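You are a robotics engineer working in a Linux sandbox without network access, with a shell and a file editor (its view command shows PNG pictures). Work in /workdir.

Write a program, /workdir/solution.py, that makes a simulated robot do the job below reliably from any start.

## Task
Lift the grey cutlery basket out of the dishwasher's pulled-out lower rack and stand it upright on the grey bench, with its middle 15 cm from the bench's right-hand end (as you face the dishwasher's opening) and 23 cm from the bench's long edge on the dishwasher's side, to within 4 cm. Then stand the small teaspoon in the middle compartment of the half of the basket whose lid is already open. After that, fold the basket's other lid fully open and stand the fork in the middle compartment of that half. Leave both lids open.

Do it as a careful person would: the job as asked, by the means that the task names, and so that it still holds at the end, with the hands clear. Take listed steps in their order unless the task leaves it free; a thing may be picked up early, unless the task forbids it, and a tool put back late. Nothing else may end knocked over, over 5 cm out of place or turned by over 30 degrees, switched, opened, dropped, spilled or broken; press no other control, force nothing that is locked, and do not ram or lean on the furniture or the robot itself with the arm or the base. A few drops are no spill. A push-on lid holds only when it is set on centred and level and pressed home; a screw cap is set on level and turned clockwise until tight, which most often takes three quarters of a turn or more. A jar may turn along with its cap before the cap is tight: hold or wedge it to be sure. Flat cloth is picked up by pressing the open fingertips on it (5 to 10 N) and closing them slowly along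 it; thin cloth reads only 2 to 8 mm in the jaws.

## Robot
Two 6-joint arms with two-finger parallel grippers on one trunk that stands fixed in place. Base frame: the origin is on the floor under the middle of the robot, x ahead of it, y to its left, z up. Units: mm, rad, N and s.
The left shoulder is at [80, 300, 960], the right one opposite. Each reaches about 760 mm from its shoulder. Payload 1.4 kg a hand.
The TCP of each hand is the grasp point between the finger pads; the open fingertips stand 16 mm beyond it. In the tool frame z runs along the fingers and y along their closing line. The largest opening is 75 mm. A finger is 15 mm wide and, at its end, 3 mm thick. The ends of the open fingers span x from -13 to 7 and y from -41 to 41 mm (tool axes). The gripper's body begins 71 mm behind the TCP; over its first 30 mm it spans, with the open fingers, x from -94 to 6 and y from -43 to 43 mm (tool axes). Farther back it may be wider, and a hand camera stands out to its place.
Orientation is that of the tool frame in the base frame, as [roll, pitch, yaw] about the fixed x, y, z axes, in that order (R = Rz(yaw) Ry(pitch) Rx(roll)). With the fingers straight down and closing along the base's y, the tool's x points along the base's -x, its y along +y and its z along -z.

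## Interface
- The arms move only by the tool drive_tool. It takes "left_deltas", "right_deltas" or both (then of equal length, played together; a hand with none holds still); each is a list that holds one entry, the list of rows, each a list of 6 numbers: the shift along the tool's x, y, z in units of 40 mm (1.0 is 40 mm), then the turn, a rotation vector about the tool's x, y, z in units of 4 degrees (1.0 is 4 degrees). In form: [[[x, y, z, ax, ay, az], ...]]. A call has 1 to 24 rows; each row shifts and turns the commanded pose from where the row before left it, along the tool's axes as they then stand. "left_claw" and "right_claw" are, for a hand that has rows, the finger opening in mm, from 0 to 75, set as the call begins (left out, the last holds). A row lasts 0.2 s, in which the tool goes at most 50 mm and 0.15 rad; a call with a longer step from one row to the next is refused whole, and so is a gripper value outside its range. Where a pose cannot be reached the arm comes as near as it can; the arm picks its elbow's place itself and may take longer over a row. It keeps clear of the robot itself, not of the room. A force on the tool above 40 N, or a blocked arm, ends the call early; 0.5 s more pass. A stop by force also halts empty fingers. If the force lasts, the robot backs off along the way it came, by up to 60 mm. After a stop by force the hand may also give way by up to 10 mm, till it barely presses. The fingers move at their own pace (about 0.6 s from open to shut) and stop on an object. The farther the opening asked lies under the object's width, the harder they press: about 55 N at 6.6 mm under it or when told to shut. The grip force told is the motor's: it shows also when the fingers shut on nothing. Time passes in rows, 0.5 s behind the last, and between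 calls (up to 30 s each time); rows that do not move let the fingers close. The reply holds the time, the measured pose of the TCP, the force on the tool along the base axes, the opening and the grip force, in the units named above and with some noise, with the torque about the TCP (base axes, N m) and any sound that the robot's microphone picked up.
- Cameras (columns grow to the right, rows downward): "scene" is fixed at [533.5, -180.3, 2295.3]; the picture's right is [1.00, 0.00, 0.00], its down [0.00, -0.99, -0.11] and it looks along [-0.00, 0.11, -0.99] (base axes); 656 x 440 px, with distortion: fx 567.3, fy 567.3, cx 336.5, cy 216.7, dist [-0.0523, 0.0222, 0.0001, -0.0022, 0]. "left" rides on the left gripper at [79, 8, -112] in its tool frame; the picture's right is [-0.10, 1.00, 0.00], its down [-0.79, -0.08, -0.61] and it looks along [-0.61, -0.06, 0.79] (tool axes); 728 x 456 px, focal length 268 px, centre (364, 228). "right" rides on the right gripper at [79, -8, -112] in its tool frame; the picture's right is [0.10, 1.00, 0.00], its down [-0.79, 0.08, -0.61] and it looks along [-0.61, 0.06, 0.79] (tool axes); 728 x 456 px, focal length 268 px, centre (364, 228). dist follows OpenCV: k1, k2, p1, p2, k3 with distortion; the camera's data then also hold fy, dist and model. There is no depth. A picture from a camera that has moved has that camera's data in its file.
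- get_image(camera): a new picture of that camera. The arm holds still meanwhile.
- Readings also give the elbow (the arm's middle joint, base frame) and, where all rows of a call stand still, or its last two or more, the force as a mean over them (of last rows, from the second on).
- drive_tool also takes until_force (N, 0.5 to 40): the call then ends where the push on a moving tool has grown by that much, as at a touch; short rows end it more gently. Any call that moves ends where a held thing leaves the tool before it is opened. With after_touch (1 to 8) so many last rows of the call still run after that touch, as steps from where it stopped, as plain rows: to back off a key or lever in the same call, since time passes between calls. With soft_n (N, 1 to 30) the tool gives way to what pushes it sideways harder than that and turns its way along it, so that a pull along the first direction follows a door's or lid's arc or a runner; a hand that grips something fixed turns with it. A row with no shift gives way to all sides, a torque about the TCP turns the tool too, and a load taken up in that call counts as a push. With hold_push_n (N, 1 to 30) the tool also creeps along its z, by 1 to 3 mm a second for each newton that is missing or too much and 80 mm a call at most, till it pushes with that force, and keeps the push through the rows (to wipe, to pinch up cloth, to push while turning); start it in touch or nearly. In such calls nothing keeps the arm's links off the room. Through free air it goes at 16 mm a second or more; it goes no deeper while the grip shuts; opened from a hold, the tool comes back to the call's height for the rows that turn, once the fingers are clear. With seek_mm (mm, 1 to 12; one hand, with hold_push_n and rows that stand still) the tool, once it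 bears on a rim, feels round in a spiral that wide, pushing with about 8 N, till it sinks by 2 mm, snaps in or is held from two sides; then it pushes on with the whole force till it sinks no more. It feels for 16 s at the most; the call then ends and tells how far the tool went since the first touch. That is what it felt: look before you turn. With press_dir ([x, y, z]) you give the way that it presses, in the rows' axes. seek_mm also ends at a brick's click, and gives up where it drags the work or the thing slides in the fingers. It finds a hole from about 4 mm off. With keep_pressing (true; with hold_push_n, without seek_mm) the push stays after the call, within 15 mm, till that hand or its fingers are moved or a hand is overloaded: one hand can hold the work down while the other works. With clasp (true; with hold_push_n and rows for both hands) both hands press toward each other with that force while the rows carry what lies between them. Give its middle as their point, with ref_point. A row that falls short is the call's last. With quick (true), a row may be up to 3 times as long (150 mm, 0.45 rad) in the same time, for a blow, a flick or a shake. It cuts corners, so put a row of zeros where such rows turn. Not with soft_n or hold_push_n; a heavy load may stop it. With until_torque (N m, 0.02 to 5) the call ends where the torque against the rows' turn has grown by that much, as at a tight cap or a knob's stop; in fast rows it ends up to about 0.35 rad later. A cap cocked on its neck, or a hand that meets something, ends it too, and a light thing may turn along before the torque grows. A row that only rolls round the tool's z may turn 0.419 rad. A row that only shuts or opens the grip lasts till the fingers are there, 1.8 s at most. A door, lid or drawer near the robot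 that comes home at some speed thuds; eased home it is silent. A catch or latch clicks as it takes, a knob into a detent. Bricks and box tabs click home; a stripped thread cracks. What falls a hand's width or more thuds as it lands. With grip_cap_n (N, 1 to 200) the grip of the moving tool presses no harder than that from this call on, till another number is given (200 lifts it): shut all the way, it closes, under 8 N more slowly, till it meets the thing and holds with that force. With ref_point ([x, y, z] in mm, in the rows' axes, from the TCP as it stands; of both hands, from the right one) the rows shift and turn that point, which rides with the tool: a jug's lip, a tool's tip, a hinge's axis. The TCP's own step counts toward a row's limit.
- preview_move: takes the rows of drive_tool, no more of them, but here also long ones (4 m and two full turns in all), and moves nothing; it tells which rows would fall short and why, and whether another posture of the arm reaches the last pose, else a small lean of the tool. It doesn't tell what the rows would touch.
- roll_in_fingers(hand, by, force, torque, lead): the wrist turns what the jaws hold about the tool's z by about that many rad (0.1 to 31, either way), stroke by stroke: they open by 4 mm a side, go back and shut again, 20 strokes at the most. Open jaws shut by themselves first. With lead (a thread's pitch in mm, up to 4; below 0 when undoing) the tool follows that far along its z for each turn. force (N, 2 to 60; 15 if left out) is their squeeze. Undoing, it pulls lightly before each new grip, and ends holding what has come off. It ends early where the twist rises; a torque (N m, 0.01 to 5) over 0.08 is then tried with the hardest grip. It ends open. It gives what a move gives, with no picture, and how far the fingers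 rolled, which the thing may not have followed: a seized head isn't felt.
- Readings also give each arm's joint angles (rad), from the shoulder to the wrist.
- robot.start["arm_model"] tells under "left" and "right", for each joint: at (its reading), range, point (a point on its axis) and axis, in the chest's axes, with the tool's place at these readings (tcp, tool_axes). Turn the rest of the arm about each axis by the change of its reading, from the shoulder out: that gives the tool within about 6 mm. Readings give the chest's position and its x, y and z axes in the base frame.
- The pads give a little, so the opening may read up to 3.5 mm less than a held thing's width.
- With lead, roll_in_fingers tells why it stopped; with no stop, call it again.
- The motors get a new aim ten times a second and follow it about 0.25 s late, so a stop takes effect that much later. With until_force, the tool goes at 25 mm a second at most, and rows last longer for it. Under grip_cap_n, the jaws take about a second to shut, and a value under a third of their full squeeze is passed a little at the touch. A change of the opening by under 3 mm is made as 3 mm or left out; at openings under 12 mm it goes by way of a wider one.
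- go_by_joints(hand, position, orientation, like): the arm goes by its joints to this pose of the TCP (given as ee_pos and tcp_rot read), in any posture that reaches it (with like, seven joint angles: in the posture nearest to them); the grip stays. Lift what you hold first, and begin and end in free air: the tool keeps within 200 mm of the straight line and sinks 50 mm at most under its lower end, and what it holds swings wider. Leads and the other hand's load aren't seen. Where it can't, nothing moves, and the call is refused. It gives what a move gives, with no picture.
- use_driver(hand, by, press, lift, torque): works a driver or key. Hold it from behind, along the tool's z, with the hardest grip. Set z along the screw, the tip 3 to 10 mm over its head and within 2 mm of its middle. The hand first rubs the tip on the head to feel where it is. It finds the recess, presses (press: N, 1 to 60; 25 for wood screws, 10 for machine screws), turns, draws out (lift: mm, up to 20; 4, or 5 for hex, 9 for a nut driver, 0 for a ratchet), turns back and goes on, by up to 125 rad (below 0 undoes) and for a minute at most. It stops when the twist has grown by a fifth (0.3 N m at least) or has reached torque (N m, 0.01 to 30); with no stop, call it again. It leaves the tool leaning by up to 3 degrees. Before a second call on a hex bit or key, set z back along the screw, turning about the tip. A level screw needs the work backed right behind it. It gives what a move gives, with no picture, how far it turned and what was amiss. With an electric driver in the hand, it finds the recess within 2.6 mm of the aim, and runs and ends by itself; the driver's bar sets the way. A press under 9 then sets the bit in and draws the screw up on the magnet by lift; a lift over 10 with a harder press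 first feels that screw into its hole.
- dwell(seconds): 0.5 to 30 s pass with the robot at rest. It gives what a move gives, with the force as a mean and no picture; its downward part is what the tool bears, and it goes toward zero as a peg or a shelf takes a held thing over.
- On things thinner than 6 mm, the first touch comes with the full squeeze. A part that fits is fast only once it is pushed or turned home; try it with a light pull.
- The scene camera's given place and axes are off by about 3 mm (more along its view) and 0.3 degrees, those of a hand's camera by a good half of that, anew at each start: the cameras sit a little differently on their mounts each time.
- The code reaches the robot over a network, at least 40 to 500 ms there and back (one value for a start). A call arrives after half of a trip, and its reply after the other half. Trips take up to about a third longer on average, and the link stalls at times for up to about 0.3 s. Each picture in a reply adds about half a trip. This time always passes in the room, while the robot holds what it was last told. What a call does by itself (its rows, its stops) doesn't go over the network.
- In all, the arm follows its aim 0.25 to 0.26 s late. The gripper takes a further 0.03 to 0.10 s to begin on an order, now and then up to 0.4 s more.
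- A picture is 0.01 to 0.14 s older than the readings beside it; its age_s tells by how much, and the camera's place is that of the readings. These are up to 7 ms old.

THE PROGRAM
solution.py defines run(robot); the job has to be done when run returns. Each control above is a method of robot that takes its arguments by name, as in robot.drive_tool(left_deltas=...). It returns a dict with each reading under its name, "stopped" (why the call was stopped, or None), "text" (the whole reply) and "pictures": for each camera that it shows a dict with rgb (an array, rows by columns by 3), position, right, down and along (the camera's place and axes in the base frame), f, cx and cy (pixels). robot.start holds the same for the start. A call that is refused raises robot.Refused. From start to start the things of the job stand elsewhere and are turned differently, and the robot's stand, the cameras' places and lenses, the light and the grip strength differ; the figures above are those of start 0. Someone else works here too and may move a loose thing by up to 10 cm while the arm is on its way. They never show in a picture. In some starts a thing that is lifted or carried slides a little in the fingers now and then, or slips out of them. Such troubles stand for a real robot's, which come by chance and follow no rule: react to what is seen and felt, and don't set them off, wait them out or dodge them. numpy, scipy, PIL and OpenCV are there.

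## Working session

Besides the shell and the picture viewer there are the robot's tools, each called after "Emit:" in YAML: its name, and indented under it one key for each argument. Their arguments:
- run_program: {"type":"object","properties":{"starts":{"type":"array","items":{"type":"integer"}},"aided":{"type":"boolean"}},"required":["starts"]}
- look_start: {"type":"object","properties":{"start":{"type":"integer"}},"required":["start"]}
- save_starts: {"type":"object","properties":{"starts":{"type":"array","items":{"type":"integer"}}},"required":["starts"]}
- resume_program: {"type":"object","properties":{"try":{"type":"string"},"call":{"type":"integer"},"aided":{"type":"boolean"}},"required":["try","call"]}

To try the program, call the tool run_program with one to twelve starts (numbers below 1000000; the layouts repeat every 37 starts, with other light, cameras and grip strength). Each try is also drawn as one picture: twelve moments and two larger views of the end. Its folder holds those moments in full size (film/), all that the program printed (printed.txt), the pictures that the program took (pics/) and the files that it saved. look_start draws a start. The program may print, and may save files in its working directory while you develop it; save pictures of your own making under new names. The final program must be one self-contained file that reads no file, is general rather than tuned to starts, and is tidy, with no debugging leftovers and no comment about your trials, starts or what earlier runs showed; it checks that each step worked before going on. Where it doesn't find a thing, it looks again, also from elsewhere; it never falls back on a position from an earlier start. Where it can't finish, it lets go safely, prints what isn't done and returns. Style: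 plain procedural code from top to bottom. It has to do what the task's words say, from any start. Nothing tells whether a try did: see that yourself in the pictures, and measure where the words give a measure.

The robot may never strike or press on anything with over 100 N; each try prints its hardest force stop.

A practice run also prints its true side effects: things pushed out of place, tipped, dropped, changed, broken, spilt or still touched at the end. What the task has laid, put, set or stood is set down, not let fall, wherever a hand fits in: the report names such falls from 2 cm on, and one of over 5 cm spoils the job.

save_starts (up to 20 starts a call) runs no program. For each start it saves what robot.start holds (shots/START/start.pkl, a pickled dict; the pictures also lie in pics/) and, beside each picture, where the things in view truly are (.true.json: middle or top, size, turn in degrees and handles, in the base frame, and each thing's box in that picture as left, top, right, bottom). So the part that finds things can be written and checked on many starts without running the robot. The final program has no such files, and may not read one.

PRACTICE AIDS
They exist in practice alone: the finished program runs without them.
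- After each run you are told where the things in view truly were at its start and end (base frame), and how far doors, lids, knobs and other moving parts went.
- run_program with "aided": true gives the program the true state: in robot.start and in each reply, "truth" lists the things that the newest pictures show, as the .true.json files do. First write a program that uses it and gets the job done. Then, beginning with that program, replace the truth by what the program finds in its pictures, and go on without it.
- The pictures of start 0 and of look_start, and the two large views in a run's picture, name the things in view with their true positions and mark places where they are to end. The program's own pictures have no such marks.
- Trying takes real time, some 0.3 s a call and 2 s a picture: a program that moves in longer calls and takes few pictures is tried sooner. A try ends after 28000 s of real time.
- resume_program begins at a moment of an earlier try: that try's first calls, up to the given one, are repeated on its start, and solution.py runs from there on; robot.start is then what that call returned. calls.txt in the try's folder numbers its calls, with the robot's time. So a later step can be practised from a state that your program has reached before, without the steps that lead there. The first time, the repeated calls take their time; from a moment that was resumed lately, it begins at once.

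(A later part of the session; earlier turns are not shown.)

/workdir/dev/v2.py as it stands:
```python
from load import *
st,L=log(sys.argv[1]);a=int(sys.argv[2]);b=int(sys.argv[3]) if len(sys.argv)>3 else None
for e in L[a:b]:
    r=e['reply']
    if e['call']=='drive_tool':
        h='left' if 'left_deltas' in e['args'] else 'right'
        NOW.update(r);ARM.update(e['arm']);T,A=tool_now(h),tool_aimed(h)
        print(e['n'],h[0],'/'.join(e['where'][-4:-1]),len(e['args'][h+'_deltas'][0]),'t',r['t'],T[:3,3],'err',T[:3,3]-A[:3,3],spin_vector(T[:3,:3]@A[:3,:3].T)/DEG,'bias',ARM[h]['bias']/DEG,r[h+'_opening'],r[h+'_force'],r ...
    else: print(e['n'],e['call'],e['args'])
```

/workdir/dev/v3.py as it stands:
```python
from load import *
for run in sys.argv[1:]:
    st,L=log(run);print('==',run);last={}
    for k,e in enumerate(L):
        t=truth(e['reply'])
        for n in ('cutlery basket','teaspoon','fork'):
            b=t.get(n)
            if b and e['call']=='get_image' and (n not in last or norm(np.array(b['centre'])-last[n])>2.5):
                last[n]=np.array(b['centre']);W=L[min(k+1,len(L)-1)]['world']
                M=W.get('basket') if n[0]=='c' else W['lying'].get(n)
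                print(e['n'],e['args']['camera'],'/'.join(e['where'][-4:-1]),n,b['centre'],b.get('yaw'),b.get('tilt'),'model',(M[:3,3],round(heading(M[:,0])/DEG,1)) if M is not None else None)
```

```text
truly, at the start (base frame, mm): cutlery basket middle [361.0, -695.0, 946.0], turned 120.0 degrees; loading bench top [803.0, -682.0, 710.0], turned 135.0 degrees; teaspoon middle [562.0, -62.0, 717.0], turned 178.0 degrees; basket middle left well top [380.0, -729.0, 840.0], turned 120.0 degrees; right basket lid middle [336.0, -653.0, 965.0], turned to -0.0 degrees (shut 0.0, open 86.0); fork middle [373.0, -83.0, 721.0], turned 131.0 degrees; left basket lid middle [368.0, -707.0, 1001.0], turned to 86.0 degrees (shut 0.0, open 86.0); steel dishwasher lower rack middle [331.0, -744.0, 880.0], slid to 524.6 (shut 0.0, open 525.0); steel dishwasher door middle [354.0, -731.0, 764.0], turned to 90.0 degrees (shut 0.0, open 90.0); steel dishwasher tablet cover middle [552.0, -584.0, 814.0], slid to 66.0 (shut 0.0, open 66.0)
truly, at the end (base frame, mm): cutlery basket middle [251.0, -283.0, 819.0], turned -2.0 degrees; loading bench top [803.0, -682.0, 710.0], turned 135.0 degrees; teaspoon middle [221.0, -273.0, 778.0], turned -121.0 degrees; right basket lid middle [266.0, -283.0, 874.0], turned to 86.0 degrees (shut 0.0, open 86.0); fork middle [315.0, -261.0, 806.0], turned -107.0 degrees; basket middle right well top [290.0, -284.0, 713.0], turned -2.0 degrees; left basket lid middle [236.0, -282.0, 874.0], turned to 86.0 degrees (shut 0.0, open 86.0)
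truly, parts that move: right basket lid turns from 0 (shut) to 86 (open) degrees: -0 at the start, -0 to 86 on the way, 86 at the end; left basket lid turns from 0 (shut) to 86 (open) degrees: 86 at the start, 85.8 to 86 on the way, 86 at the end; steel dishwasher lower rack slides from 0 (shut) to 525 (open) mm: 524.6 at the start, 524.6 to 525 on the way, 525 at the end; steel dishwasher door turns from 0 (shut) to 90 (open) degrees: 90 at the start, 90 to 90 on the way, 90 at the end; steel dishwasher tablet cover slides from 0 (shut) to 66 (open) mm: 66 at the start, 66 to 66 on the way, 66 at the end; steel dishwasher cover release key slides from 0 (shut) to 2 (open) mm: -0 at the start, -0 to -0 on the way, -0 at the end
h r t 549.4 p [ 568.4 -263.1  731.5] err [0.1 0.7 7.4] [-0.1 -0.  -0.3] F [-6.2, -0.2, 5.2] open 49.9
sits [-64.3   0.6  13.8] [-65.7   0.   16.1] 9.9
in hand 0.0 [0. 0. 0.] [ 0. -0. -0.]
basket off by [20.3 24.5  0.1]
fork options 12l56/-56 12l64/-56 9l64/-72 [-255.2 -255.2 -255.2]
relay fork 36.0 right [ 411.9 -143.1  710. ] -110.0 [ 0.  0. -1.] 0.0
fork seen [ 554.4 -285.6  715.5] -74.16770541386359
fork tracked [ 555.4 -286.9  717. ] -73.71419464435805 0.22963550594035428
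351 touch r t 611.1 p [ 541.1 -236.2  731.1] err [ 0.5 -0.1  8.1] [ 0.1 -0.3  0. ] F [-5.6, -1.3, 3.5] open 49.9
sits [-52.6   0.5  14. ] [-53.   0.  16.] 9.1
in hand 0.54 [ 1.3 -0.1 -0. ] [ 0.4  0.  -1.4]
basket off by [20.1 24.6  0.1]
fork options 13l56/-56 13l64/-56 9l64/-72 [30. 30. 30.]
fork seen [ 397.2 -148.4  706.6] -107.81405246638101
fork tracked [ 395.7 -145.1  707.3] -108.44717561517382 0.29690984430294787
389 touch l t 668.3 p [417.1 -87.8 722.3] err [ 1.6 -1.9  6.1] [-1.2  0.2 -0.5] F [-6.0, 4.0, 4.6] open 50.2
sits [-61.    2.1  14.9] [-62.5   0.   18.9] 9.6
in hand 0.54 [ 0.  -0.9 -0.6] [ 0.1  0.1 -0.7]
basket seen [-10.4  -9.2  11.7] [ 80.  -88.7  20. ]
in hand 0.31 [ 0.8  0.3 -0.1] [0.2 0.1 0.6]
basket seen [11.8 10.3 -5.7] [93.3 19.8 17. ]
standing 13.586761474609375 [ 56.7  34.7 170.3] 0
405 foot [ 51.8  -0.9 140. ] l t 693.6 p [ 297.1 -254.9 1015. ] err [-0.3 -0.3  0.8] [ 0.  -0.1  0.1] F [-3.7, 5.9, -2.0] open 9.6
410 foot [ 49.9  -1.9 106.5] l t 698.6 p [ 295.8 -255.4  981.4] err [-1.7 -0.8  2.2] [-0.2  0.  -0.2] F [0.7, 0.7, 1.9] open 9.6
411 foot [50.4 -2.2 66.6] l t 700.3 p [ 295.9 -255.7  941.4] err [-1.6 -1.1  2.2] [-0.3 -0.1 -0.2] F [3.3, -3.8, 2.0] open 9.6
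412 foot [51.  -2.3 30.3] l t 701.8 p [ 296.6 -256.2  905.1] err [-0.8 -1.6  1. ] [-0.2 -0.1 -0.1] F [1.3, 0.3, 0.8] open 9.6
424 touch [52.7 -9.3 -5.3] 26 l t 712.5 p [ 296.5 -259.2  868.7] err [-0.9 -4.6 12.5] [-1.8 -0.8 -0.5] F [-0.7, 1.8, 3.1] open 9.6
basket off by [20.1 23.3  0.1]
basket seen [-0.6  0.3 -1.4] [91.2 79.1 24. ]
lid 1 88.0 0.5635108
basket off by [20.1 23.   0.1]
basket seen [ 3.7  3.2 -5.7] [  68.2 -119.    23. ]
lid -1 91.75 0.2638451
Setback: the lid is not to be seen clearly
   at call 438 t 744.0 ['check_the_end', 'open_lid', 'measure_lid']
basket off by [20.  25.9  0.1]
basket seen [ 1.3 -1.7  0. ] [93.1 91.9 24. ]
lid 1 89.5 0.41717386
basket off by [20.1 26.   0.1]
basket seen [ 8.5 -5.9 -9.8] [  61.5 -112.    20. ]
lid -1 89.5 0.3276144
basket off by [20.  23.7  0.1]
Done.

start 134: the program ran to its end; ended at 337 s after 144 calls; force stops 0; side effects: none; picture: runs/041_start134/film.png
truly, at the start (base frame, mm): cutlery basket middle [361.0, -695.0, 946.0], turned 120.0 degrees; loading bench top [803.0, -682.0, 710.0], turned 135.0 degrees; teaspoon middle [547.0, -156.0, 717.0], turned -123.0 degrees; right basket lid middle [336.0, -653.0, 965.0], turned to -0.0 degrees (shut 0.0, open 86.0); fork middle [419.0, 12.0, 721.0], turned 76.0 degrees; basket middle right well top [341.0, -661.0, 840.0], turned 120.0 degrees; left basket lid middle [368.0, -707.0, 1001.0], turned to 86.0 degrees (shut 0.0, open 86.0); steel dishwasher lower rack middle [331.0, -744.0, 880.0], slid to 525.0 (shut 0.0, open 525.0); steel dishwasher door middle [354.0, -731.0, 764.0], turned to 90.0 degrees (shut 0.0, open 90.0); steel dishwasher tablet cover middle [552.0, -584.0, 814.0], slid to 66.0 (shut 0.0, open 66.0)
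truly, at the end (base frame, mm): cutlery basket middle [340.0, -690.0, 1014.0], turned 121.0 degrees; loading bench top [803.0, -682.0, 710.0], turned 135.0 degrees; teaspoon middle [656.0, -293.0, 717.0], turned 166.0 degrees; right basket lid middle [315.0, -648.0, 1032.0], turned to -0.0 degrees (shut 0.0, open 86.0); fork middle [560.0, -29.0, 721.0], turned 135.0 degrees; basket middle right well top [320.0, -656.0, 908.0], turned 121.0 degrees; left basket lid middle [350.0, -707.0, 1068.0], turned to 76.7 degrees (shut 0.0, open 86.0); steel dishwasher lower rack middle [331.0, -744.0, 880.0], slid to 525.0 (shut 0.0, open 525.0); steel dishwasher door middle [354.0, -731.0, 764.0], turned to 90.0 degrees (shut 0.0, open 90.0)
truly, parts that move: right basket lid turns from 0 (shut) to 86 (open) degrees: -0 at the start, -0 to -0 on the way, -0 at the end; left basket lid turns from 0 (shut) to 86 (open) degrees: 86 at the start, 76.7 to 86 on the way, 76.7 at the end; steel dishwasher lower rack slides from 0 (shut) to 525 (open) mm: 525 at the start, 525 to 525 on the way, 525 at the end; steel dishwasher door turns from 0 (shut) to 90 (open) degrees: 90 at the start, 90 to 90 on the way, 90 at the end; steel dishwasher tablet cover slides from 0 (shut) to 66 (open) mm: 66 at the start, 66 to 66 on the way, 66 at the end; steel dishwasher cover release key slides from 0 (shut) to 2 (open) mm: -0 at the start, -0 to -0 on the way, -0 at the end
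does not see the basket where it was
   at call 134 t 303.5 ['place_basket', 'take_basket', 'measure_lid', 'measure_basket', 'confirm_basket']
basket off by [  96.  -399.5  127. ]
stand [ 249.5 -282.7  710. ] 0.09999999999999377 worth 5.1590576171875 5.1590576171875 1
carry right [-51.7  24.1   0. ] 1.0 8.0 [ 412.3 -117.8  710. ] -65.00000000000001 18.591360955416583
room for teaspoon 36.0 36.0 117.13605
room for fork 36.0 36.0 23.792215
basket seen None [ 3.5 -0.3  2. ]
Setback: the right hand does not see the basket where it was
   at call 139 t 319.7 ['place_basket', 'take_basket', 'measure_lid', 'measure_basket', 'confirm_basket']
basket off by [  95.5 -399.7  127. ]
stand [ 249.5 -282.7  710. ] 0.09999999999999377 worth 5.1590576171875 5.1590576171875 1
carry right [-51.7  24.1   0. ] 1.0 8.0 [ 412.3 -117.8  710. ] -65.00000000000001 18.81320983647357
room for teaspoon 36.0 36.0 117.13605
room for fork 36.0 36.0 23.792215
basket seen None [ 30.4 -77.    4. ]
Setback: the right hand does not see the basket where it was
   at call 144 t 335.6 ['place_basket', 'take_basket', 'measure_lid', 'measure_basket', 'confirm_basket']
Traceback (most recent call last):
  File "solution.py", line 1851, in run
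    try: _run(_Spy(robot))
         ~~~~^^^^^^^^^^^^^
  File "solution.py", line 1818, in run
    while steps and attempt(*steps[0][1:]):
                    ~~~~~~~^^^^^^^^^^^^^^^
  File "solution.py", line 1799, in attempt
    _note(trouble)  #D
    ~~~~~^^^^^^^^^
  File "solution.py", line 1848, in _note
    if not isinstance(trouble, (Setback, WORLD['robot'].Refused)) or _SEEN.count(_SEEN[-1]) >= 5: raise trouble
                                                                                                  ^^^^^^^^^^^^^
  File "solution.py", line 1795, in attempt
    step(*args)
    ~~~~^^^^^^^
  File "solution.py", line 1403, in place_basket
    take_basket(hand, grip)
    ~~~~~~~~~~~^^^^^^^^^^^^
  File "solution.py", line 1280, in take_basket
    if measure_lid(hand, WORLD['basket'] @ grip, 1) > LID_OPEN / 2:
       ~~~~~~~~~~~^^^^^^^^^^^^^^^^^^^^^^^^^^^^^^^^^
  File "solution.py", line 1123, in measure_lid
    cam = measure_basket(hand, pose, half)
  File "solution.py", line 1117, in measure_basket
    confirm_basket(cam)
    ~~~~~~~~~~~~~~^^^^^
  File "solution.py", line 1108, in confirm_basket
    raise Setback('the %s hand does not see the basket where it was' % cam['name'])
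<run_path>.Setback: the right hand does not see the basket where it was
```

```bash
cd /workdir; cut -c1-200 runs/041_start134/printed.txt | head -70; grep -c SETBACK /tmp/t35.txt; grep -c "== start" /tmp/t35.txt
```

```text
find teaspoon [ 547.6 -155.2  710. ] [('teaspoon', np.float64(0.43), array([ 546., -149.])), ('teaspoon', np.float64(0.22), array([410.,  -8.]))]
find fork [411.5   0.4 710. ] [('fork', np.float64(0.32), array([422.,  11.])), ('fork', np.float64(0.17), array([ 565., -128.]))]
basket off by [ 126.7 -387.6  127.1]
stand [ 249.5 -282.7  710. ] 0.09999999999999377 worth 5.1590576171875 5.1590576171875 1
carry right [-56.1   9.9   0. ] 1.0 8.0 [ 440.6 -146.1  710. ] -85.00000000000004 19.576288761397407
room for teaspoon 36.0 36.0 -22.20929
early relay teaspoon 35.97385025024414 right [ 645.6 -280.5  710. ] 165.0 [-0.7  0.  -0.7] 0.0
teaspoon seen [ 543.1 -158.6  719.7] -123.84728024159762
teaspoon tracked [ 533.8 -157.7  718.2] -123.40084015788794 0.27765146062069795
36 touch r t 93.2 p [ 556.2 -126.8  720.5] err [ 3.1  1.6 13.7] [ 0.8 -0.5  0.2] F [-10.5, -3.4, 6.8] open 50.0
sits [-42.1   4.3   2.7] [-35.1   0.   14.6] 6.6
in hand 0.42 [-12.8  -2.2   0.2] [-0.3 -0.2 -1. ]
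room for fork 36.0 36.0 -14.886276
early relay fork 17.247159957885742 left [560.8 -25.9 710. ] 134.99999999999997 [-0.7  0.  -0.7] 0.0
fork seen [421.2  13.7 711. ] 75.71497118212676
fork tracked [421.8  11.5 711.2] 75.76231961769969 0.3387793260335305
74 touch l t 151.8 p [418.2  -0.3 728.8] err [-0.7 -0.1  5.1] [0.1 0.1 0.1] F [-2.8, 3.0, 5.0] open 50.0
sits [-12.7  -2.5  17.5] [-12.1   0.   14.6] 7.3
in hand 0.35 [ 1.1 -1.1 -1.6] [-0.5 -0.3  0.8]
basket seen [-1.4  3.7  2.3] [ 79.2 -49.7  24. ]
lid 1 2.5 0.7333052
101 lifted r t 196.2 p [ 362.8 -691.5 1217.4] err [  4.1  -5.7 -35.3] [ 4.4  3.2 -0. ] F [-1.9, 2.8, -6.1] open 13.3
105 foot miss [  0.4  -6.1 209.3] r t 214.5 p [ 440.7 -123.6 1130.8] err [  3.3  -0.1 -11.3] [-1.6  0.7 -1.1] F [1.0, -1.0, -0.7] open 12.9
held miss [ 5.4 -4.5  0. ] 0.25691203169155563
107 foot miss [  7.7  -4.9 200.2] r t 216.3 p [ 434.9 -121.9 1121.9] err [ 2.9 -2.9 -1.6] [-0.5 -1.4 -0.7] F [5.0, -4.0, 1.9] open 12.9
108 foot miss [ 14.3   7.3 157.1] r t 218.2 p [ 427.4 -123.2 1078.9] err [-4.6 -4.2 25. ] [ 2.9 -4.9  2.5] F [-1.8, -2.7, 6.2] open 12.9
Setback: the basket meets something on its way down
   at call 108 t 218.2 ['place_basket', 'set_basket_down']
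basket off by [  95.7 -399.6  127. ]
stand [ 249.5 -282.7  710. ] 0.09999999999999377 worth 5.1590576171875 5.1590576171875 1
carry right [-51.7  24.1   0. ] 1.0 8.0 [ 412.3 -117.8  710. ] -65.00000000000001 17.492209250847814
room for teaspoon 36.0 36.0 117.13605
room for fork 36.0 36.0 23.792215
basket seen None [ 2.4 -0.1  2. ]
Setback: the right hand does not see the basket where it was
   at call 124 t 271.5 ['place_basket', 'take_basket', 'measure_lid', 'measure_basket', 'confirm_basket']
basket off by [  95.6 -399.7  127. ]
stand [ 249.5 -282.7  710. ] 0.09999999999999377 worth 5.1590576171875 5.1590576171875 1
carry right [-51.7  24.1   0. ] 1.0 8.0 [ 412.3 -117.8  710. ] -65.00000000000001 18.300808630796062
room for teaspoon 36.0 36.0 117.13605
room for fork 36.0 36.0 23.792215
basket seen None [ 36.8 -43.5   4. ]
Setback: the right hand does not see the basket where it was
   at call 129 t 287.3 ['place_basket', 'take_basket', 'measure_lid', 'measure_basket', 'confirm_basket']
basket off by [  95.8 -399.4  127. ]
stand [ 249.5 -282.7  710. ] 0.09999999999999377 worth 5.1590576171875 5.1590576171875 1
carry right [-51.7  24.1   0. ] 1.0 8.0 [ 412.3 -117.8  710. ] -65.00000000000001 18.537907783881998
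room for teaspoon 36.0 36.0 117.13605
room for fork 36.0 36.0 23.792215
basket seen None [ 23.6 -53.4   4. ]
Setback: the right hand does not see the basket where it was
   at call 134 t 303.5 ['place_basket', 'take_basket', 'measure_lid', 'measure_basket', 'confirm_basket']
basket off by [  96.  -399.5  127. ]
stand [ 249.5 -282.7  710. ] 0.09999999999999377 worth 5.1590576171875 5.1590576171875 1
carry right [-51.7  24.1   0. ] 1.0 8.0 [ 412.3 -117.8  710. ] -65.00000000000001 18.591360955416583
room for teaspoon 36.0 36.0 117.13605
room for fork 36.0 36.0 23.792215
basket seen None [ 3.5 -0.3  2. ]
Setback: the right hand does not see the basket where it was
   at call 139 t 319.7 ['place_basket', 'take_basket', 'measure_lid', 'measure_basket', 'confirm_basket']
basket off by [  95.5 -399.7  127. ]
stand [ 249.5 -282.7  710. ] 0.09999999999999377 worth 5.1590576171875 5.1590576171875 1
carry right [-51.7  24.1   0. ] 1.0 8.0 [ 412.3 -117.8  710. ] -65.00000000000001 18.81320983647357
room for teaspoon 36.0 36.0 117.13605
room for fork 36.0 36.0 23.792215
basket seen None [ 30.4 -77.    4. ]
Setback: the right hand does not see the basket where it was
   at call 144 t 335.6 ['place_basket', 'take_basket', 'measure_lid', 'measure_basket', 'confirm_basket']
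Traceback (most recent call last):
  File "solution.py", line 1851, in run
0
33
```

```bash
cd /workdir; cut -c1-190 runs/041_start1090/printed.txt | grep -v "^basket off\|options" | head -190
```

```text
find teaspoon [404.9 182.7 710. ] [('teaspoon', np.float64(0.43), array([423., 184.])), ('fork', np.float64(0.2), array([241., 212.])), ('fork', np.float64(0.09), array([218., 121.]))]
find fork [220.3 206.9 710. ] [('fork', np.float64(0.45), array([231., 200.])), ('teaspoon', np.float64(0.21), array([414., 172.])), ('fork', np.float64(0.13), array([203., 177.])), ('fork',
stand [323.7 -38.4 710. ] -104.9 worth 22.6151123046875 22.6151123046875 10
carry right [-56.8  -5.    0. ] 1.0 6.0 [323.7 -38.4 710. ] -104.9 22.6409449380453
room for teaspoon 36.0 36.0 89.52893
room for fork 27.320465087890625 6.5 55.02614
early relay fork 27.320465087890625 left [295.7 257.6 710. ] 59.99999999999999 [-0.6  0.  -0.8] 0.0
fork seen [230.3 202.3 708.7] -55.672852261877914
fork tracked [224.6 198.1 709. ] -57.67848065311566 0.04793094862689007
Setback: the fork is not where it was
   at call 23 t 82.8 ['place_basket', 'make_room', 'pick_up']
stand [323.7 -38.4 710. ] -104.9 worth 22.6151123046875 22.6151123046875 10
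find fork [238.3 253.1 710. ] [('fork', np.float64(0.4), array([250., 246.])), ('teaspoon', np.float64(0.34), array([415., 175.])), ('fork', np.float64(0.18), array([330., 172.]))]
carry right [-56.8  -5.    0. ] 1.0 6.0 [323.7 -38.4 710. ] -104.9 22.62977550445155
room for teaspoon 36.0 36.0 89.52893
room for fork 32.93357849121094 34.78974914550781 114.69455
basket seen [2.6 1.4 4.8] [ 69.9 -84.6  24. ]
lid 1 1.75 0.77509636
39 lifted r t 133.6 p [ 689.3 -230.5 1220.3] err [  5.5   1.5 -34.9] [-1.4  5.6  0. ] F [-11.7, -1.0, -7.9] open 13.3
42 foot miss [ -5.5  -3.7 205.9] r t 146.4 p [ 331.6  -22.6 1128. ] err [  3.3   1.2 -12.9] [-1.3  2.3 -0.5] F [-0.3, -1.0, 0.2] open 13.3
held miss [ 1.8 -4.  -0. ] -1.0275769590405865
44 foot miss [ -3.4  -3.9 190.6] r t 148.4 p [ 329.6  -18.8 1112.8] err [  3.6   0.8 -12.9] [-1.3  1.8 -0.8] F [2.4, -0.6, 0.4] open 13.3
45 foot miss [ -4.9  -4.1 131.5] r t 150.2 p [ 327.6  -18.9 1053.7] err [  1.6   0.7 -12.1] [-1.3  1.7 -0.7] F [-1.3, -1.9, 0.3] open 13.3
held miss [-0.5  0.6 -0. ] -0.05739450536914435
47 foot miss [-6.7 -4.4 75.4] r t 152.6 p [326.4 -19.8 997.6] err [ -0.1   0.4 -12.3] [-1.3  1.7 -0.9] F [-1.0, -0.9, 1.0] open 13.3
48 foot miss [-6.7 -4.5 31.8] r t 154.2 p [326.1 -20.1 954.1] err [ -0.4   0.1 -11.1] [-1.3  1.6 -0.9] F [-0.1, -0.5, -0.3] open 13.3
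58 touch r t 165.6 p [324.8 -19.4 927.5] err [-1.7  0.8  2.4] [ 0.3 -0.7  0.4] F [-3.2, -1.1, 4.4] open 13.3
59 righted r t 167.7 p [324.1 -39.2 925.1] err [3.5 3.  7.3] [ 1.  -1.3  0.4] F [0.8, 2.9, 3.8] open 13.5
61 let go r t 170.7 p [324.1 -38.6 924.6] err [ 0.   0.5 -0.5] [0.2 0.1 0.1] F [-2.6, -0.8, 2.3] open 36.5
basket seen [11.4 -1.7  5.3] [76.8 -8.9 24. ]
lid -1 91.75 0.69423985
teaspoon seen [419.4 174.8 713.4] -102.6162001989583
teaspoon tracked [417.9 175.4 712.1] -103.73268672078945 0.15143450885163065
85 touch l t 226.4 p [431.6 226.  732.2] err [ 1.3 -0.3  7.4] [-0.7 -0.1 -0.1] F [-5.3, -0.2, 5.8] open 49.9
sits [-52.2   2.5  20.2] [-52.3   0.   18.8] 7.6
in hand 0.67 [ 1.  -0.5  0.1] [ 0.1 -0.  -0. ]
Setback: the left arm was stopped in row 4 (left hand): the held thing left the tool; the commanded pose is now the measured one
   at call 90 t 234.9 ['stand_piece', 'put_in_basket', 'poise_piece', 'measure_basket', 'look_from', 'travel', 'drive']
find teaspoon [421.1 222.1 710. ] [('teaspoon', np.float64(0.33), array([436., 215.])), ('teaspoon', np.float64(0.08), array([277., 231.]))]
teaspoon seen [435.7 214.7 712.7] -117.15996000595678
teaspoon tracked [437.9 216.  712.9] -119.33817182186523 0.18203583632605738
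114 touch l t 291.1 p [463.8 261.4 733.3] err [ 0.2 -0.2  7.7] [0.  0.2 0.4] F [-5.9, -0.1, 3.5] open 49.9
sits [-52.3   1.1  20.5] [-52.3   0.   18.8] 7.6
in hand 0.57 [ 4.   2.3 -0.1] [-0.2  0.1  0.4]
Setback: the left arm was stopped in row 24 (left hand): the held thing left the tool; the commanded pose is now the measured one
   at call 119 t 303.5 ['stand_piece', 'put_in_basket', 'poise_piece', 'measure_basket', 'look_from', 'travel', 'drive']
find teaspoon [368.6  68.6 709.9] [('fork', np.float64(0.39), array([255., 244.])), ('teaspoon', np.float64(0.31), array([373.,  68.])), ('fork', np.float64(0.14), array([325., 152.])), ('fo
relay teaspoon 5.4277496337890625 left [370.7 317.6 710. ] -69.99999999999999 [-0.6  0.  -0.8] -45.0
teaspoon seen [371.8  67.3 714.4] 130.32823111694503
teaspoon tracked [372.6  67.4 716.2] 129.425328413949 0.12937801632072604
143 touch l t 369.3 p [388.7  54.  732.5] err [-0.4 -0.6  7.5] [-1.2  0.2 -0.2] F [-4.0, 1.7, 5.1] open 49.9
Setback: the left hand does not hold the teaspoon: it is 0.0 mm open
   at call 144 t 371.2 ['stand_piece', 'pick_up', 'take_hold', 'check_grip']
find teaspoon [ 328.8 -139.7  710. ] [('fork', np.float64(0.18), array([ 332., -159.])), ('teaspoon', np.float64(0.15), array([ 242., -133.])), ('teaspoon', np.float64(0.15), array([ 416., -
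find teaspoon [ 412.8 -190.5  710. ] [('fork', np.float64(0.16), array([ 367., -158.])), ('fork', np.float64(0.13), array([ 404., -201.])), ('fork', np.float64(0.13), array([ 324., -252.])),
find teaspoon [265.7 167.6 710. ] [('fork', np.float64(0.25), array([252., 255.])), ('teaspoon', np.float64(0.18), array([369.,  79.])), ('fork', np.float64(0.1), array([316., 166.])), ('tea
find teaspoon [495.7 167.6 710. ] [('teaspoon', np.float64(0.09), array([346., 161.])), ('fork', np.float64(0.08), array([328., 133.]))]
find teaspoon [265.7 337.6 710. ] [('teaspoon', np.float64(0.2), array([235., 269.])), ('teaspoon', np.float64(0.11), array([223., 207.])), ('teaspoon', np.float64(0.09), array([219., 229.])
find teaspoon [495.7 337.6 710. ] []
find teaspoon [265.7 -22.4 710. ] [('fork', np.float64(0.12), array([197.,  -1.])), ('fork', np.float64(0.1), array([ 329., -221.]))]
find teaspoon [495.7 -22.4 710. ] [('teaspoon', np.float64(0.25), array([380.,  68.])), ('teaspoon', np.float64(0.13), array([332.,  67.])), ('fork', np.float64(0.08), array([427.,  76.]))]
find teaspoon [380.3  68.3 703.5] [('fork', np.float64(0.41), array([254., 248.])), ('teaspoon', np.float64(0.28), array([375.,  66.])), ('teaspoon', np.float64(0.17), array([349.,  64.])), 
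relay teaspoon 7.767570495605469 left [400.7 287.6 710. ] -85.00000000000001 [-0.4  0.  -0.9] -29.999999999999996
teaspoon seen [374.8  65.4 704.4] 110.78363991713084
Setback: the teaspoon cannot be taken that way
   at call 173 t 486.8 ['stand_piece', 'pick_up']
relay teaspoon 0.2867107391357422 left [370.7 272.6 710. ] -90.00000000000001 [-0.6  0.  -0.8] -29.999999999999996
teaspoon seen [375.   64.5 707.9] 109.99121118307451
teaspoon tracked [375.2  64.2 709.7] 110.92054832256771 0.22081628551343405
188 touch l t 528.4 p [385.3  47.2 731.9] err [ 0.1 -0.   5.3] [-0.5  0.  -0. ] F [-3.4, 1.4, 5.4] open 49.3
Setback: the left hand does not hold the teaspoon: it is 0.0 mm open
   at call 189 t 530.3 ['stand_piece', 'pick_up', 'take_hold', 'check_grip']
find teaspoon [ 325.4 -141.6  710. ] [('fork', np.float64(0.16), array([ 339., -167.])), ('teaspoon', np.float64(0.12), array([ 243., -141.])), ('teaspoon', np.float64(0.1), array([ 349., -2
find teaspoon [302.4 160.3 710. ] [('fork', np.float64(0.41), array([250., 246.])), ('teaspoon', np.float64(0.34), array([362.,  63.])), ('fork', np.float64(0.14), array([215., 223.])), ('te
relay teaspoon 3.2421836853027344 left [355.7 272.6 710. ] -80.00000000000003 [-0.6  0.  -0.8] -29.999999999999996
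teaspoon seen [367.2  58.1 711. ] 113.65141043888205
teaspoon tracked [366.9  56.3 711.2] 114.18753583657082 0.24682195528786746
216 touch l t 604.7 p [377.3  39.4 731.7] err [-0.5 -0.5  7.6] [-0.6 -0.  -0.2] F [-2.6, 3.2, 7.6] open 49.7
sits [-29.8  -0.2  37.1] [-19.4  -3.2  18.9] 1.8
in hand 0.0 [0. 0. 0.] [ 0. -0.  0.]
teaspoon seen [373.3 265.3 710.9] -72.50798135532477
teaspoon tracked [374.3 265.3 708.6] -75.72693577845533 0.2739749175436697
251 touch l t 667.1 p [363.4 317.1 730. ] err [2.  1.1 8.7] [-0.8 -0.   0.1] F [-4.0, 1.3, 8.4] open 49.9
sits [-52.    3.6  21.6] [-52.3   0.   18.8] 7.6
in hand 0.56 [ 3.  -0.5 -0.1] [ 0.4 -0.1  0.1]
basket seen [13.2  5.  -0. ] [71.3 -4.8 23. ]
in hand 0.3 [ 0.4 -0.1  0.5] [-0.2 -0.1  0.3]
basket seen [-1.5 -4.4 -6.8] [74.2 41.7 24. ]
standing 12.280618667602539 [-53.7 -11.  137.6] 0
basket seen [-1.2 -3.  -3.1] [74.  34.5 24. ]
264 foot [-58.3   3.5 139. ] l t 693.6 p [311.1  12.7 968.7] err [0.4 0.  1.3] [ 0.3 -0.2 -0.1] F [1.4, 0.5, 1.9] open 7.6
267 foot [-57.1   2.4 102.3] l t 697.6 p [310.3  12.5 932. ] err [-0.4 -0.2 -0.4] [-0.1 -0.1 -0.2] F [-2.6, 0.9, -0.8] open 7.6
268 foot [-57.5   1.8  62.8] l t 699.4 p [309.7  13.  892.5] err [-1.   0.2  0.1] [-0.1 -0.2 -0.2] F [0.2, -0.4, 2.5] open 7.6
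269 foot [-57.1   1.8  27.9] l t 701.1 p [309.7  12.5 857.6] err [-1.  -0.3  0.2] [-0.1 -0.2 -0.2] F [0.3, 0.3, 2.3] open 7.6
276 touch [-52.7   9.1   6.4] 26 l t 709.0 p [314.    9.3 835.8] err [ 3.3 -3.5  6.4] [-1.  -1.4 -0.3] F [0.0, -0.6, 3.9] open 7.6
shift 3 3 29.999999999999996 right [  0. -35. 205.] [ 0.  0. -1.] room 21.3479676158002 [323.7 -38.4 722. ]
basket seen [-2.2  5.4  8.4] [ 72.7 -88.6  24. ]
288 at bar r t 735.0 p [264.4 -34.  941. ] err [-0.8 -0.4  1.6] [ 0.1 -0.3 -0.1] F [1.8, 1.5, 1.2] open 50.6
289 holds r t 736.9 p [264.8 -33.3 939.9] err [-0.4  0.3  0.4] [ 0.4 -0.3  0. ] F [-0.3, 0.2, 0.7] open 18.4
292 hop r t 740.5 p [265.1 -33.7 951.3] err [-0.2 -0.  -0.2] [-0.1  0.1 -0.1] F [-0.9, -0.7, -4.6] open 18.4
293 carried r t 742.0 p [284.4 -22.9 952.5] err [-0.4  0.4  1.1] [-0.1  0.2  0. ] F [-4.7, -3.9, -3.2] open 0.2
Setback: the right hand does not hold the basket: it is 0.2 mm open
   at call 293 t 742.0 ['open_lid', 'place_basket', 'shift_basket', 'check_grip']
While coming free: the right arm was stopped in row 1 (right hand): the held thing left the tool; the commanded pose is now the measured one
basket seen [-0.2 -8.1  3.4] [  81.7 -113.2   24. ]
lid 1 -0.5 0.8331523
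lid plan 29.31541176719244 right [-55.1  -0.1 -14.4]
310 swept r t 780.3 p [303.  -76.2 917.3] err [-0.8  0.5 -0.7] [-0.3  0.2  0.2] F [-1.6, -2.0, 2.0] open 0.0
basket seen [1.4 1.4 7. ] [  81.9 -128.8   24. ]
lid 1 1.75 0.74281853
lid plan 30.113417122427485 right [-55.5   0.3 -13. ]
324 swept r t 814.9 p [305.2 -65.9 921.8] err [-0.1  1.3  0.7] [-0.4 -0.5  0.6] F [-1.0, -0.7, 0.2] open 0.0
basket seen [ 0.4  0.3 10.6] [  86.2 -171.2   24. ]
lid 1 1.0 0.7520567
lid plan 32.46364341395744 right [-55.6  -0.2 -12.7]
337 swept r t 849.9 p [307.9 -58.4 923.6] err [ 0.4  0.9 -1.1] [-0.2  0.   0.2] F [-1.9, -1.0, 1.9] open 0.0
Setback: the lid is not fully open
   at call 338 t 851.6 ['open_lid']
basket seen [-1.  11.5  6.2] [ 88.4 -66.9  23. ]
lid 1 1.0 0.8567701
lid plan 29.468743467700452 right [-55.7  -5.2 -11.2]
350 swept r t 885.4 p [311.1 -41.5 920.5] err [1.4 0.7 0.7] [ 0.2  0.3 -0.2] F [-2.3, -2.5, 3.2] open 0.0
shift 2 2 27.395277334996045 right [  0.  35. 205.] [ 0.   0.2 -1. ] room 22.6151123046875 [323.7 -38.4 722. ]
basket seen [-0.4 11.   5.1] [ 80.8 -73.5  24. ]
362 at bar r t 909.6 p [350.9  -9.6 937. ] err [-0.2  0.7  1.7] [ 0.1 -0.5  0.1] F [-4.0, -4.5, -1.3] open 49.7
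363 holds r t 911.4 p [350.9 -11.4 935.4] err [-0.2 -1.   0.2] [-0.1 -0.1  0.2] F [0.4, 0.3, 0.4] open 18.4
367 hop r t 916.0 p [351.8 -10.7 945.9] err [ 0.7 -0.4 -1.4] [-0.1  0.1 -0.2] F [4.0, 4.3, -2.4] open 18.4
368 carried r t 917.7 p [353.4 -35.3 947.8] err [ 1.8 -0.4  0.4] [ 0.3 -0.1 -0.3] F [6.6, 6.4, 0.2] open 18.4
374 touch 1.1 r t 924.7 p [353.3 -35.  936.4] err [ 1.6 -0.   9.2] [ 0.3 -0.3  0. ] F [8.0, 5.8, 4.5] open 18.4
basket seen [-1.2  1.8  8.6] [ 82.9 -67.3  22. ]
lid 1 81.25 0.42812163
relay fork 10.494241165779556 left [280.7 272.6 710. ] 119.99999999999999 [-0.4  0.  -0.9] 0.0
fork seen [246.8 246.1 709.3] -47.5620939017157
fork tracked [249.2 255.2 710.6] -47.96711858806969 0.4232947285511806
401 touch l t 987.0 p [235.4 270.8 732.3] err [0.1 0.2 5. ] [ 0.   0.4 -0.1] F [-1.7, -0.6, 6.1] open 49.9
sits [-20.3   2.3  21.4] [-20.7   0.   18.8] 7.7
in hand 0.66 [0.4 0.1 0.2] [0.  0.  0.5]
Setback: 'too many pictures'
   at call 423 t 1026.1 ['stand_piece', 'place_basket', 'find_basket', 'look_from_above', 'scene_picture', 'call']
Traceback (most recent call last):
  File "solution.py", line 1851, in run
    try: _run(_Spy(robot))
         ~~~~^^^^^^^^^^^^^
  File "solution.py", line 1818, in run
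    while steps and attempt(*steps[0][1:]):
                    ~~~~~~~^^^^^^^^^^^^^^^
  File "solution.py", line 1799, in attempt
    _note(trouble)  #D
    ~~~~~^^^^^^^^^
  File "solution.py", line 1848, in _note
    if not isinstance(trouble, (Setback, WORLD['robot'].Refused)) or _SEEN.count(_SEEN[-1]) >= 5: raise trouble
                                                                                                  ^^^^^^^^^^^^^
  File "solution.py", line 1795, in attempt
    step(*args)
    ~~~~^^^^^^^
  File "solution.py", line 1740, in stand_piece
    place_basket()
    ~~~~~~~~~~~~^^
  File "solution.py", line 1394, in place_basket
    find_basket()
    ~~~~~~~~~~~^^
  File "solution.py", line 1075, in find_basket
    if spot_basket(look_from_above()):
                   ~~~~~~~~~~~~~~~^^
  File "solution.py", line 1034, in look_from_above
    return scene_picture()
  File "solution.py", line 1025, in scene_picture
    cam = camera_of(WORLD['robot'].get_image(camera='scene'), 'scene')
                    ~~~~~~~~~~~~~~~~~~~~~~~~^^^^^^^^^^^^^^^^
  File "solution.py", line 1833, in call
    if name == 'get_image' and sum(e['call'] == name for e in _LOG) > 80: raise KeyError('too many pictures')
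                                                                          ^^^^^^^^^^^^^^^^^^^^^^^^^^^^^^^^^^^
KeyError: 'too many pictures'
```

```bash
cd /workdir; export OMP_NUM_THREADS=1 OPENBLAS_NUM_THREADS=1; python3 dev/v3.py 41:1090 | cut -c1-200; python3 dev/v2.py 41:1090 274 312 | cut -c1-220
```

```text
== 41:1090
3 scene get_bearings/survey/look_from_above cutlery basket [696.0, -236.0, 946.0] 165.0 0 model (array([ 688., -235.,  837.]), np.float64(165.3))
3 scene get_bearings/survey/look_from_above teaspoon [413.0, 182.0, 717.0] -103.0 0 model None
3 scene get_bearings/survey/look_from_above fork [229.0, 208.0, 721.0] -56.0 0 model None
23 left place_basket/make_room/pick_up fork [247.0, 254.0, 721.0] -48.0 0 model None
43 scene place_basket/set_basket_down/sight_held_basket cutlery basket [334.0, -31.0, 1018.0] -106.0 9 model (array([ 690.6, -233.6,  841.8]), np.float64(165.5))
46 scene place_basket/set_basket_down/sight_held_basket cutlery basket [332.0, -28.0, 945.0] -105.0 8 model (array([ 690.6, -233.6,  841.8]), np.float64(165.5))
66 scene place_basket/find_basket/look_from_above cutlery basket [333.0, -44.0, 819.0] -103.0 0 model (array([326.7, -42.9, 710. ]), np.float64(-103.5))
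89 left stand_piece/pick_up/sight_held_piece teaspoon [414.0, 182.0, 789.0] -103.0 13 model None
94 scene find_missing_pieces/find_piece/look_from_above teaspoon [429.0, 222.0, 717.0] -118.0 13 model None
118 left stand_piece/pick_up/sight_held_piece teaspoon [431.0, 221.0, 789.0] -121.0 17 model None
123 scene find_missing_pieces/find_piece/look_from_above teaspoon [366.0, 77.0, 718.0] 129.0 176 model None
148 scene find_missing_pieces/find_piece/look_from_above cutlery basket [331.0, -49.0, 819.0] -105.0 0 model (array([326.2, -43.1, 710. ]), np.float64(-103.4))
148 scene find_missing_pieces/find_piece/look_from_above teaspoon [369.0, 74.0, 718.0] 109.0 176 model None
193 scene find_missing_pieces/find_piece/look_from_above cutlery basket [327.0, -50.0, 819.0] -104.0 0 model (array([324.6, -47.7, 710. ]), np.float64(-105.3))
193 scene find_missing_pieces/find_piece/look_from_above teaspoon [362.0, 69.0, 718.0] 113.0 176 model None
221 left stand_piece/pick_up/sight_held_piece cutlery basket [319.0, -54.0, 823.0] -100.0 3 model (array([320.8, -48.9, 710. ]), np.float64(-103.9))
221 left stand_piece/pick_up/sight_held_piece teaspoon [373.0, 70.0, 787.0] 94.0 93 model None
237 scene place_basket/find_basket/look_from_above cutlery basket [310.0, -44.0, 819.0] -95.0 0 model (array([305. , -43.5, 710. ]), np.float64(-95.3))
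237 scene place_basket/find_basket/look_from_above teaspoon [371.0, 276.0, 717.0] -72.0 18 model (array([355.7, 272.6, 710. ]), np.float64(-80.0))
255 left stand_piece/pick_up/sight_held_piece teaspoon [372.0, 277.0, 790.0] -74.0 17 model None
258 left poise_piece/measure_basket/look_from teaspoon [279.0, 57.0, 968.0] 94.0 48 model None
260 left put_in_basket/poise_piece/sight_held_piece teaspoon [318.0, 39.0, 948.0] 68.0 85 model None
263 left stand_piece/put_in_basket/poise_piece teaspoon [314.0, 10.0, 928.0] 47.0 85 model None
281 scene place_basket/find_basket/look_from_above teaspoon [302.0, -7.0, 777.0] 33.0 75 model None
299 scene place_basket/find_basket/look_from_above cutlery basket [320.0, -40.0, 819.0] -105.0 0 model (array([314.7, -38.4, 709.9]), np.float64(-105.0))
299 scene place_basket/find_basket/look_from_above teaspoon [328.0, -2.0, 769.0] 39.0 56 model None
328 scene place_basket/find_basket/look_from_above cutlery basket [324.0, -30.0, 819.0] -105.0 0 model (array([317.5, -29.2, 710. ]), np.float64(-104.7))
328 scene place_basket/find_basket/look_from_above teaspoon [331.0, 8.0, 769.0] 40.0 56 model None
341 scene place_basket/find_basket/look_from_above cutlery basket [326.0, -23.0, 819.0] -105.0 0 model (array([320.2, -22.6, 710. ]), np.float64(-104.9))
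341 scene place_basket/find_basket/look_from_above teaspoon [334.0, 15.0, 769.0] 40.0 56 model None
354 scene place_basket/find_basket/look_from_above cutlery basket [329.0, -14.0, 819.0] -105.0 0 model (array([323.1, -14. , 709.9]), np.float64(-104.7))
354 scene place_basket/find_basket/look_from_above teaspoon [337.0, 24.0, 769.0] 39.0 55 model None
379 scene place_basket/find_basket/look_from_above cutlery basket [332.0, -37.0, 819.0] -105.0 0 model (array([325.8, -36.2, 709.9]), np.float64(-104.9))
379 scene place_basket/find_basket/look_from_above teaspoon [340.0, 2.0, 769.0] 39.0 55 model None
405 left stand_piece/pick_up/sight_held_piece fork [248.0, 254.0, 798.0] -48.0 1 model None
275 l lower_piece/sink_to_touch/glide 1 t 707.8 [311.   11.4 836.3] err [ 0.3 -1.4  2.9] [-0.4 -0.6 -0.3] bias [-0.1 -0.1  0.2 -0.6  0.2  0.1] 7.6 [-0.1, 0.1, 3.1]  
276 l lower_piece/sink_to_touch/glide 1 t 709.0 [314.    9.3 835.8] err [ 3.3 -3.5  6.4] [-1.  -1.4 -0.3] bias [-0.1 -0.1  0.2 -0.6  0.2  0.1] 7.6 [0.0, -0.6, 3.9]  
277 l stand_piece/put_in_basket/let_go 2 t 710.3 [313.8   8.8 836.1] err [-0.2 -0.5  0.3] [-0.1 -0.1 -0.1] bias [-0.1 -0.1  0.2 -0.6  0.2  0.1] 7.6 [-1.4, 0.3, -0.4]  
278 l put_in_basket/let_go/set_claw 3 t 712.0 [315.    8.5 837.3] err [ 0.9 -0.7  1.5] [-0.4 -0.3  0.1] bias [-0.1 -0.1  0.2 -0.6  0.2  0.1] 23.6 [-0.1, 0.1, 1.0]  
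279 l stand_piece/put_in_basket/glide 14 t 715.7 [311.1  12.6 966.6] err [ 0.4 -0.1 -0.9] [-0.2 -0.4 -0.2] bias [-0.1 -0.1  0.2 -0.6  0.2  0.1] 23.6 [-0.6, -1.2, -4.0]  
280 l look_from_above/park/travel 18 t 720.3 [ 206.2  292.8 1075.3] err [ 2.5 -0.1  2.2] [-0.  -1.1  0.2] bias [-0.1 -0.1  0.2 -0.6  0.2  0.1] 23.6 [0.9, -1.7, 1.8]  
281 get_image {'camera': 'scene'}
282 r measure_basket/look_from/travel 11 t 724.6 [ 278.6 -152.5  998.9] err [2.9 3.3 0.1] [ 0.4 -0.2 -0.1] bias [-0.1  0.5 -0.4  0.1 -0.2 -0.3] 36.5 [-0.2, -0.9, 2.8]  
283 get_image {'camera': 'right'}
284 r place_basket/shift_basket/travel 17 t 729.7 [266.9 -29.8 989.5] err [1.6 3.9 0.1] [0.4 0.3 0.1] bias [-0.1  0.5 -0.4  0.1 -0.2 -0.3] 50.6 [-3.0, -3.1, -2.5]  
285 r shift_basket/travel/settle 1 t 730.9 [266.6 -31.7 987.5] err [ 1.3  2.  -2. ] [-0.   0.3  0.1] bias [-0.1 -0.3  0.7 -0.1  0.3 -0.2] 50.6 [3.7, 4.3, 2.6]  
286 r shift_basket/travel/settle 1 t 732.0 [265. -34. 989.] err [-0.3 -0.3 -0.5] [ 0.  -0.2 -0.3] bias [-0.1 -1.   1.2 -0.1  0.4 -0.1] 50.6 [3.1, 3.7, 2.4]  
287 r place_basket/shift_basket/glide 2 t 733.3 [264.7 -34.2 967.7] err [-0.6 -0.5  0.3] [ 0.  -0.1 -0.3] bias [-0.1 -1.   1.2 -0.1  0.4 -0.1] 50.6 [2.3, 3.0, 2.1]  
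288 r place_basket/shift_basket/glide 4 t 735.0 [264.4 -34.  941. ] err [-0.8 -0.4  1.6] [ 0.1 -0.3 -0.1] bias [-0.1 -1.   1.2 -0.1  0.4 -0.1] 50.6 [1.8, 1.5, 1.2]  
289 r shift_basket/take_hold/set_claw 3 t 736.9 [264.8 -33.3 939.9] err [-0.4  0.3  0.4] [ 0.4 -0.3  0. ] bias [-0.1 -1.   1.2 -0.1  0.4 -0.1] 18.4 [-0.3, 0.2, 0.7]  
290 r place_basket/shift_basket/glide 2 t 738.3 [262.6 -36.2 948.8] err [-2.6 -2.5 -2.7] [-0.5  0.1  0.1] bias [-0.1 -1.   1.2 -0.1  0.4 -0.1] 18.4 [-1.7, -1.2, -3.9]  
291 r shift_basket/glide/settle 1 t 739.4 [265.8 -34.1 949.5] err [ 0.5 -0.4 -2. ] [-0.1  0.1 -0.2] bias [-0.2 -0.7  0.2  0.2  0.2 -0.1] 18.4 [-2.9, -3.6, -4.3]  
292 r shift_basket/glide/settle 1 t 740.5 [265.1 -33.7 951.3] err [-0.2 -0.  -0.2] [-0.1  0.1 -0.1] bias [-0.1 -0.9 -0.   0.4  0.2 -0.1] 18.4 [-0.9, -0.7, -4.6]  
293 r place_basket/shift_basket/glide 3 t 742.0 [284.4 -22.9 952.5] err [-0.4  0.4  1.1] [-0.1  0.2  0. ] bias [-0.1 -0.9 -0.   0.4  0.2 -0.1] 0.2 [-4.7, -3.9, -3.2]  
294 r recover/come_free/set_claw 3 t 743.3 [284.4 -22.4 952.6] err [-0.4  0.9  1.2] [-0.1  0.   0.3] bias [-0.1 -0.9 -0.   0.4  0.2 -0.1] 0.0 [0.3, 0.4, -0.2] stopped in row 1 (right hand): the held thing left the tool; 
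295 r recover/come_free/set_claw 3 t 744.8 [284.3 -22.4 952.6] err [-0.1 -0.   0. ] [-0. -0.  0.] bias [0. 0. 0. 0. 0. 0.] 0.0 [0.0, -0.5, 0.4]  
296 r recover/come_free/set_claw 3 t 746.5 [284.3 -22.1 952.5] err [-0.1  0.3 -0.1] [-0. -0.  0.] bias [0. 0. 0. 0. 0. 0.] 28.1 [0.3, -0.3, -0.6]  
297 r recover/come_free/retrace 6 t 748.7 [265.1 -34.2 942.7] err [-0.2 -0.5  3.2] [-0.3  0.3  0. ] bias [0. 0. 0. 0. 0. 0.] 27.9 [4.2, 2.7, 5.5]  
298 r look_from_above/park/travel 20 t 754.2 [ 189.6 -303.7 1079. ] err [-0.2 -1.5  0.2] [-0.2 -0.5 -0.5] bias [0. 0. 0. 0. 0. 0.] 28.1 [1.1, 2.3, 1.6]  
299 get_image {'camera': 'scene'}
300 r measure_basket/look_from/travel 19 t 760.1 [ 282.  -208.8  924.4] err [-1.9 -0.1 -1.2] [-0.3  0.1  0.1] bias [0. 0. 0. 0. 0. 0.] 28.1 [-0.8, 2.0, 1.9]  
301 get_image {'camera': 'right'}
302 r attempt/open_lid/set_claw 3 t 763.0 [ 282.1 -208.7  924.2] err [-1.5  0.  -1.2] [-0.1  0.1 -0. ] bias [0. 0. 0. 0. 0. 0.] 0.0 [-0.2, -0.8, 1.7]  
303 r attempt/open_lid/travel 14 t 767.1 [ 282.4 -169.9  821.7] err [ 4.2 -0.9  1.4] [ 0.  -1.1 -0.2] bias [0. 0. 0. 0. 0. 0.] 0.0 [0.0, -1.8, 2.6]  
304 r open_lid/travel/settle 1 t 768.2 [ 270.8 -168.2  819.5] err [-7.3  0.8 -0.8] [0.2 1.6 0.4] bias [ 0.1  0.1  0.2  1.5  0.2 -0.8] 0.0 [-0.4, 0.3, -0.3]  
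305 r open_lid/travel/settle 1 t 769.4 [ 281.1 -168.9  821. ] err [2.9 0.1 0.7] [ 0.  -0.  -0.1] bias [ 0.2  0.1 -0.2 -1.1  0.2  0.8] 0.0 [0.2, -1.3, -2.4]  
306 r open_lid/travel/settle 1 t 770.6 [ 276.5 -169.3  819.3] err [-1.7 -0.3 -1. ] [-0.1 -0.3 -0. ] bias [ 0.   0.2  0.  -0.4  0.1 -0.2] 0.0 [0.6, -0.8, 1.1]  
307 r open_lid/travel/settle 1 t 771.7 [ 280.8 -169.2  820.4] err [ 2.7 -0.2  0.1] [-0.  -0.1 -0.1] bias [ 0.2 -0.1 -0.2 -0.1  0.1  0.3] 0.0 [0.0, 0.6, -5.5]  
308 r attempt/open_lid/glide 4 t 773.4 [ 286.6 -143.1  823.7] err [ 1.2 -0.1  1.2] [ 0.2 -0.1 -0.3] bias [ 0.2 -0.1 -0.2 -0.1  0.1  0.3] 0.0 [0.7, -1.8, 2.0]  
309 r open_lid/glide/settle 1 t 774.5 [ 286.4 -143.   821.8] err [ 1.   0.  -0.8] [-0.2  0.   0.1] bias [ 0.2 -0.2 -0.4  1.1  0.1 -0.7] 0.0 [-0.7, -0.4, -1.5]  
310 r attempt/open_lid/glide 24 t 780.3 [303.  -76.2 917.3] err [-0.8  0.5 -0.7] [-0.3  0.2  0.2] bias [ 0.2 -0.2 -0.4  1.1  0.1 -0.7] 0.0 [-1.6, -2.0, 2.0]  
311 r attempt/open_lid/glide 4 t 782.0 [ 293.  -119.8  923.1] err [1.3 0.7 0.2] [-0.3 -0.1  0. ] bias [ 0.2 -0.2 -0.4  1.1  0.1 -0.7] 0.0 [0.6, 0.1, -1.0]  
312 r look_from_above/park/travel 24 t 787.8 [ 185.1 -301.7 1078.9] err [-4.9  0.7  0.1] [-0.2  0.6  0.5] bias [ 0.2 -0.2 -0.4  1.1  0.1 -0.7] 0.0 [0.4, 1.6, -2.5]  
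```

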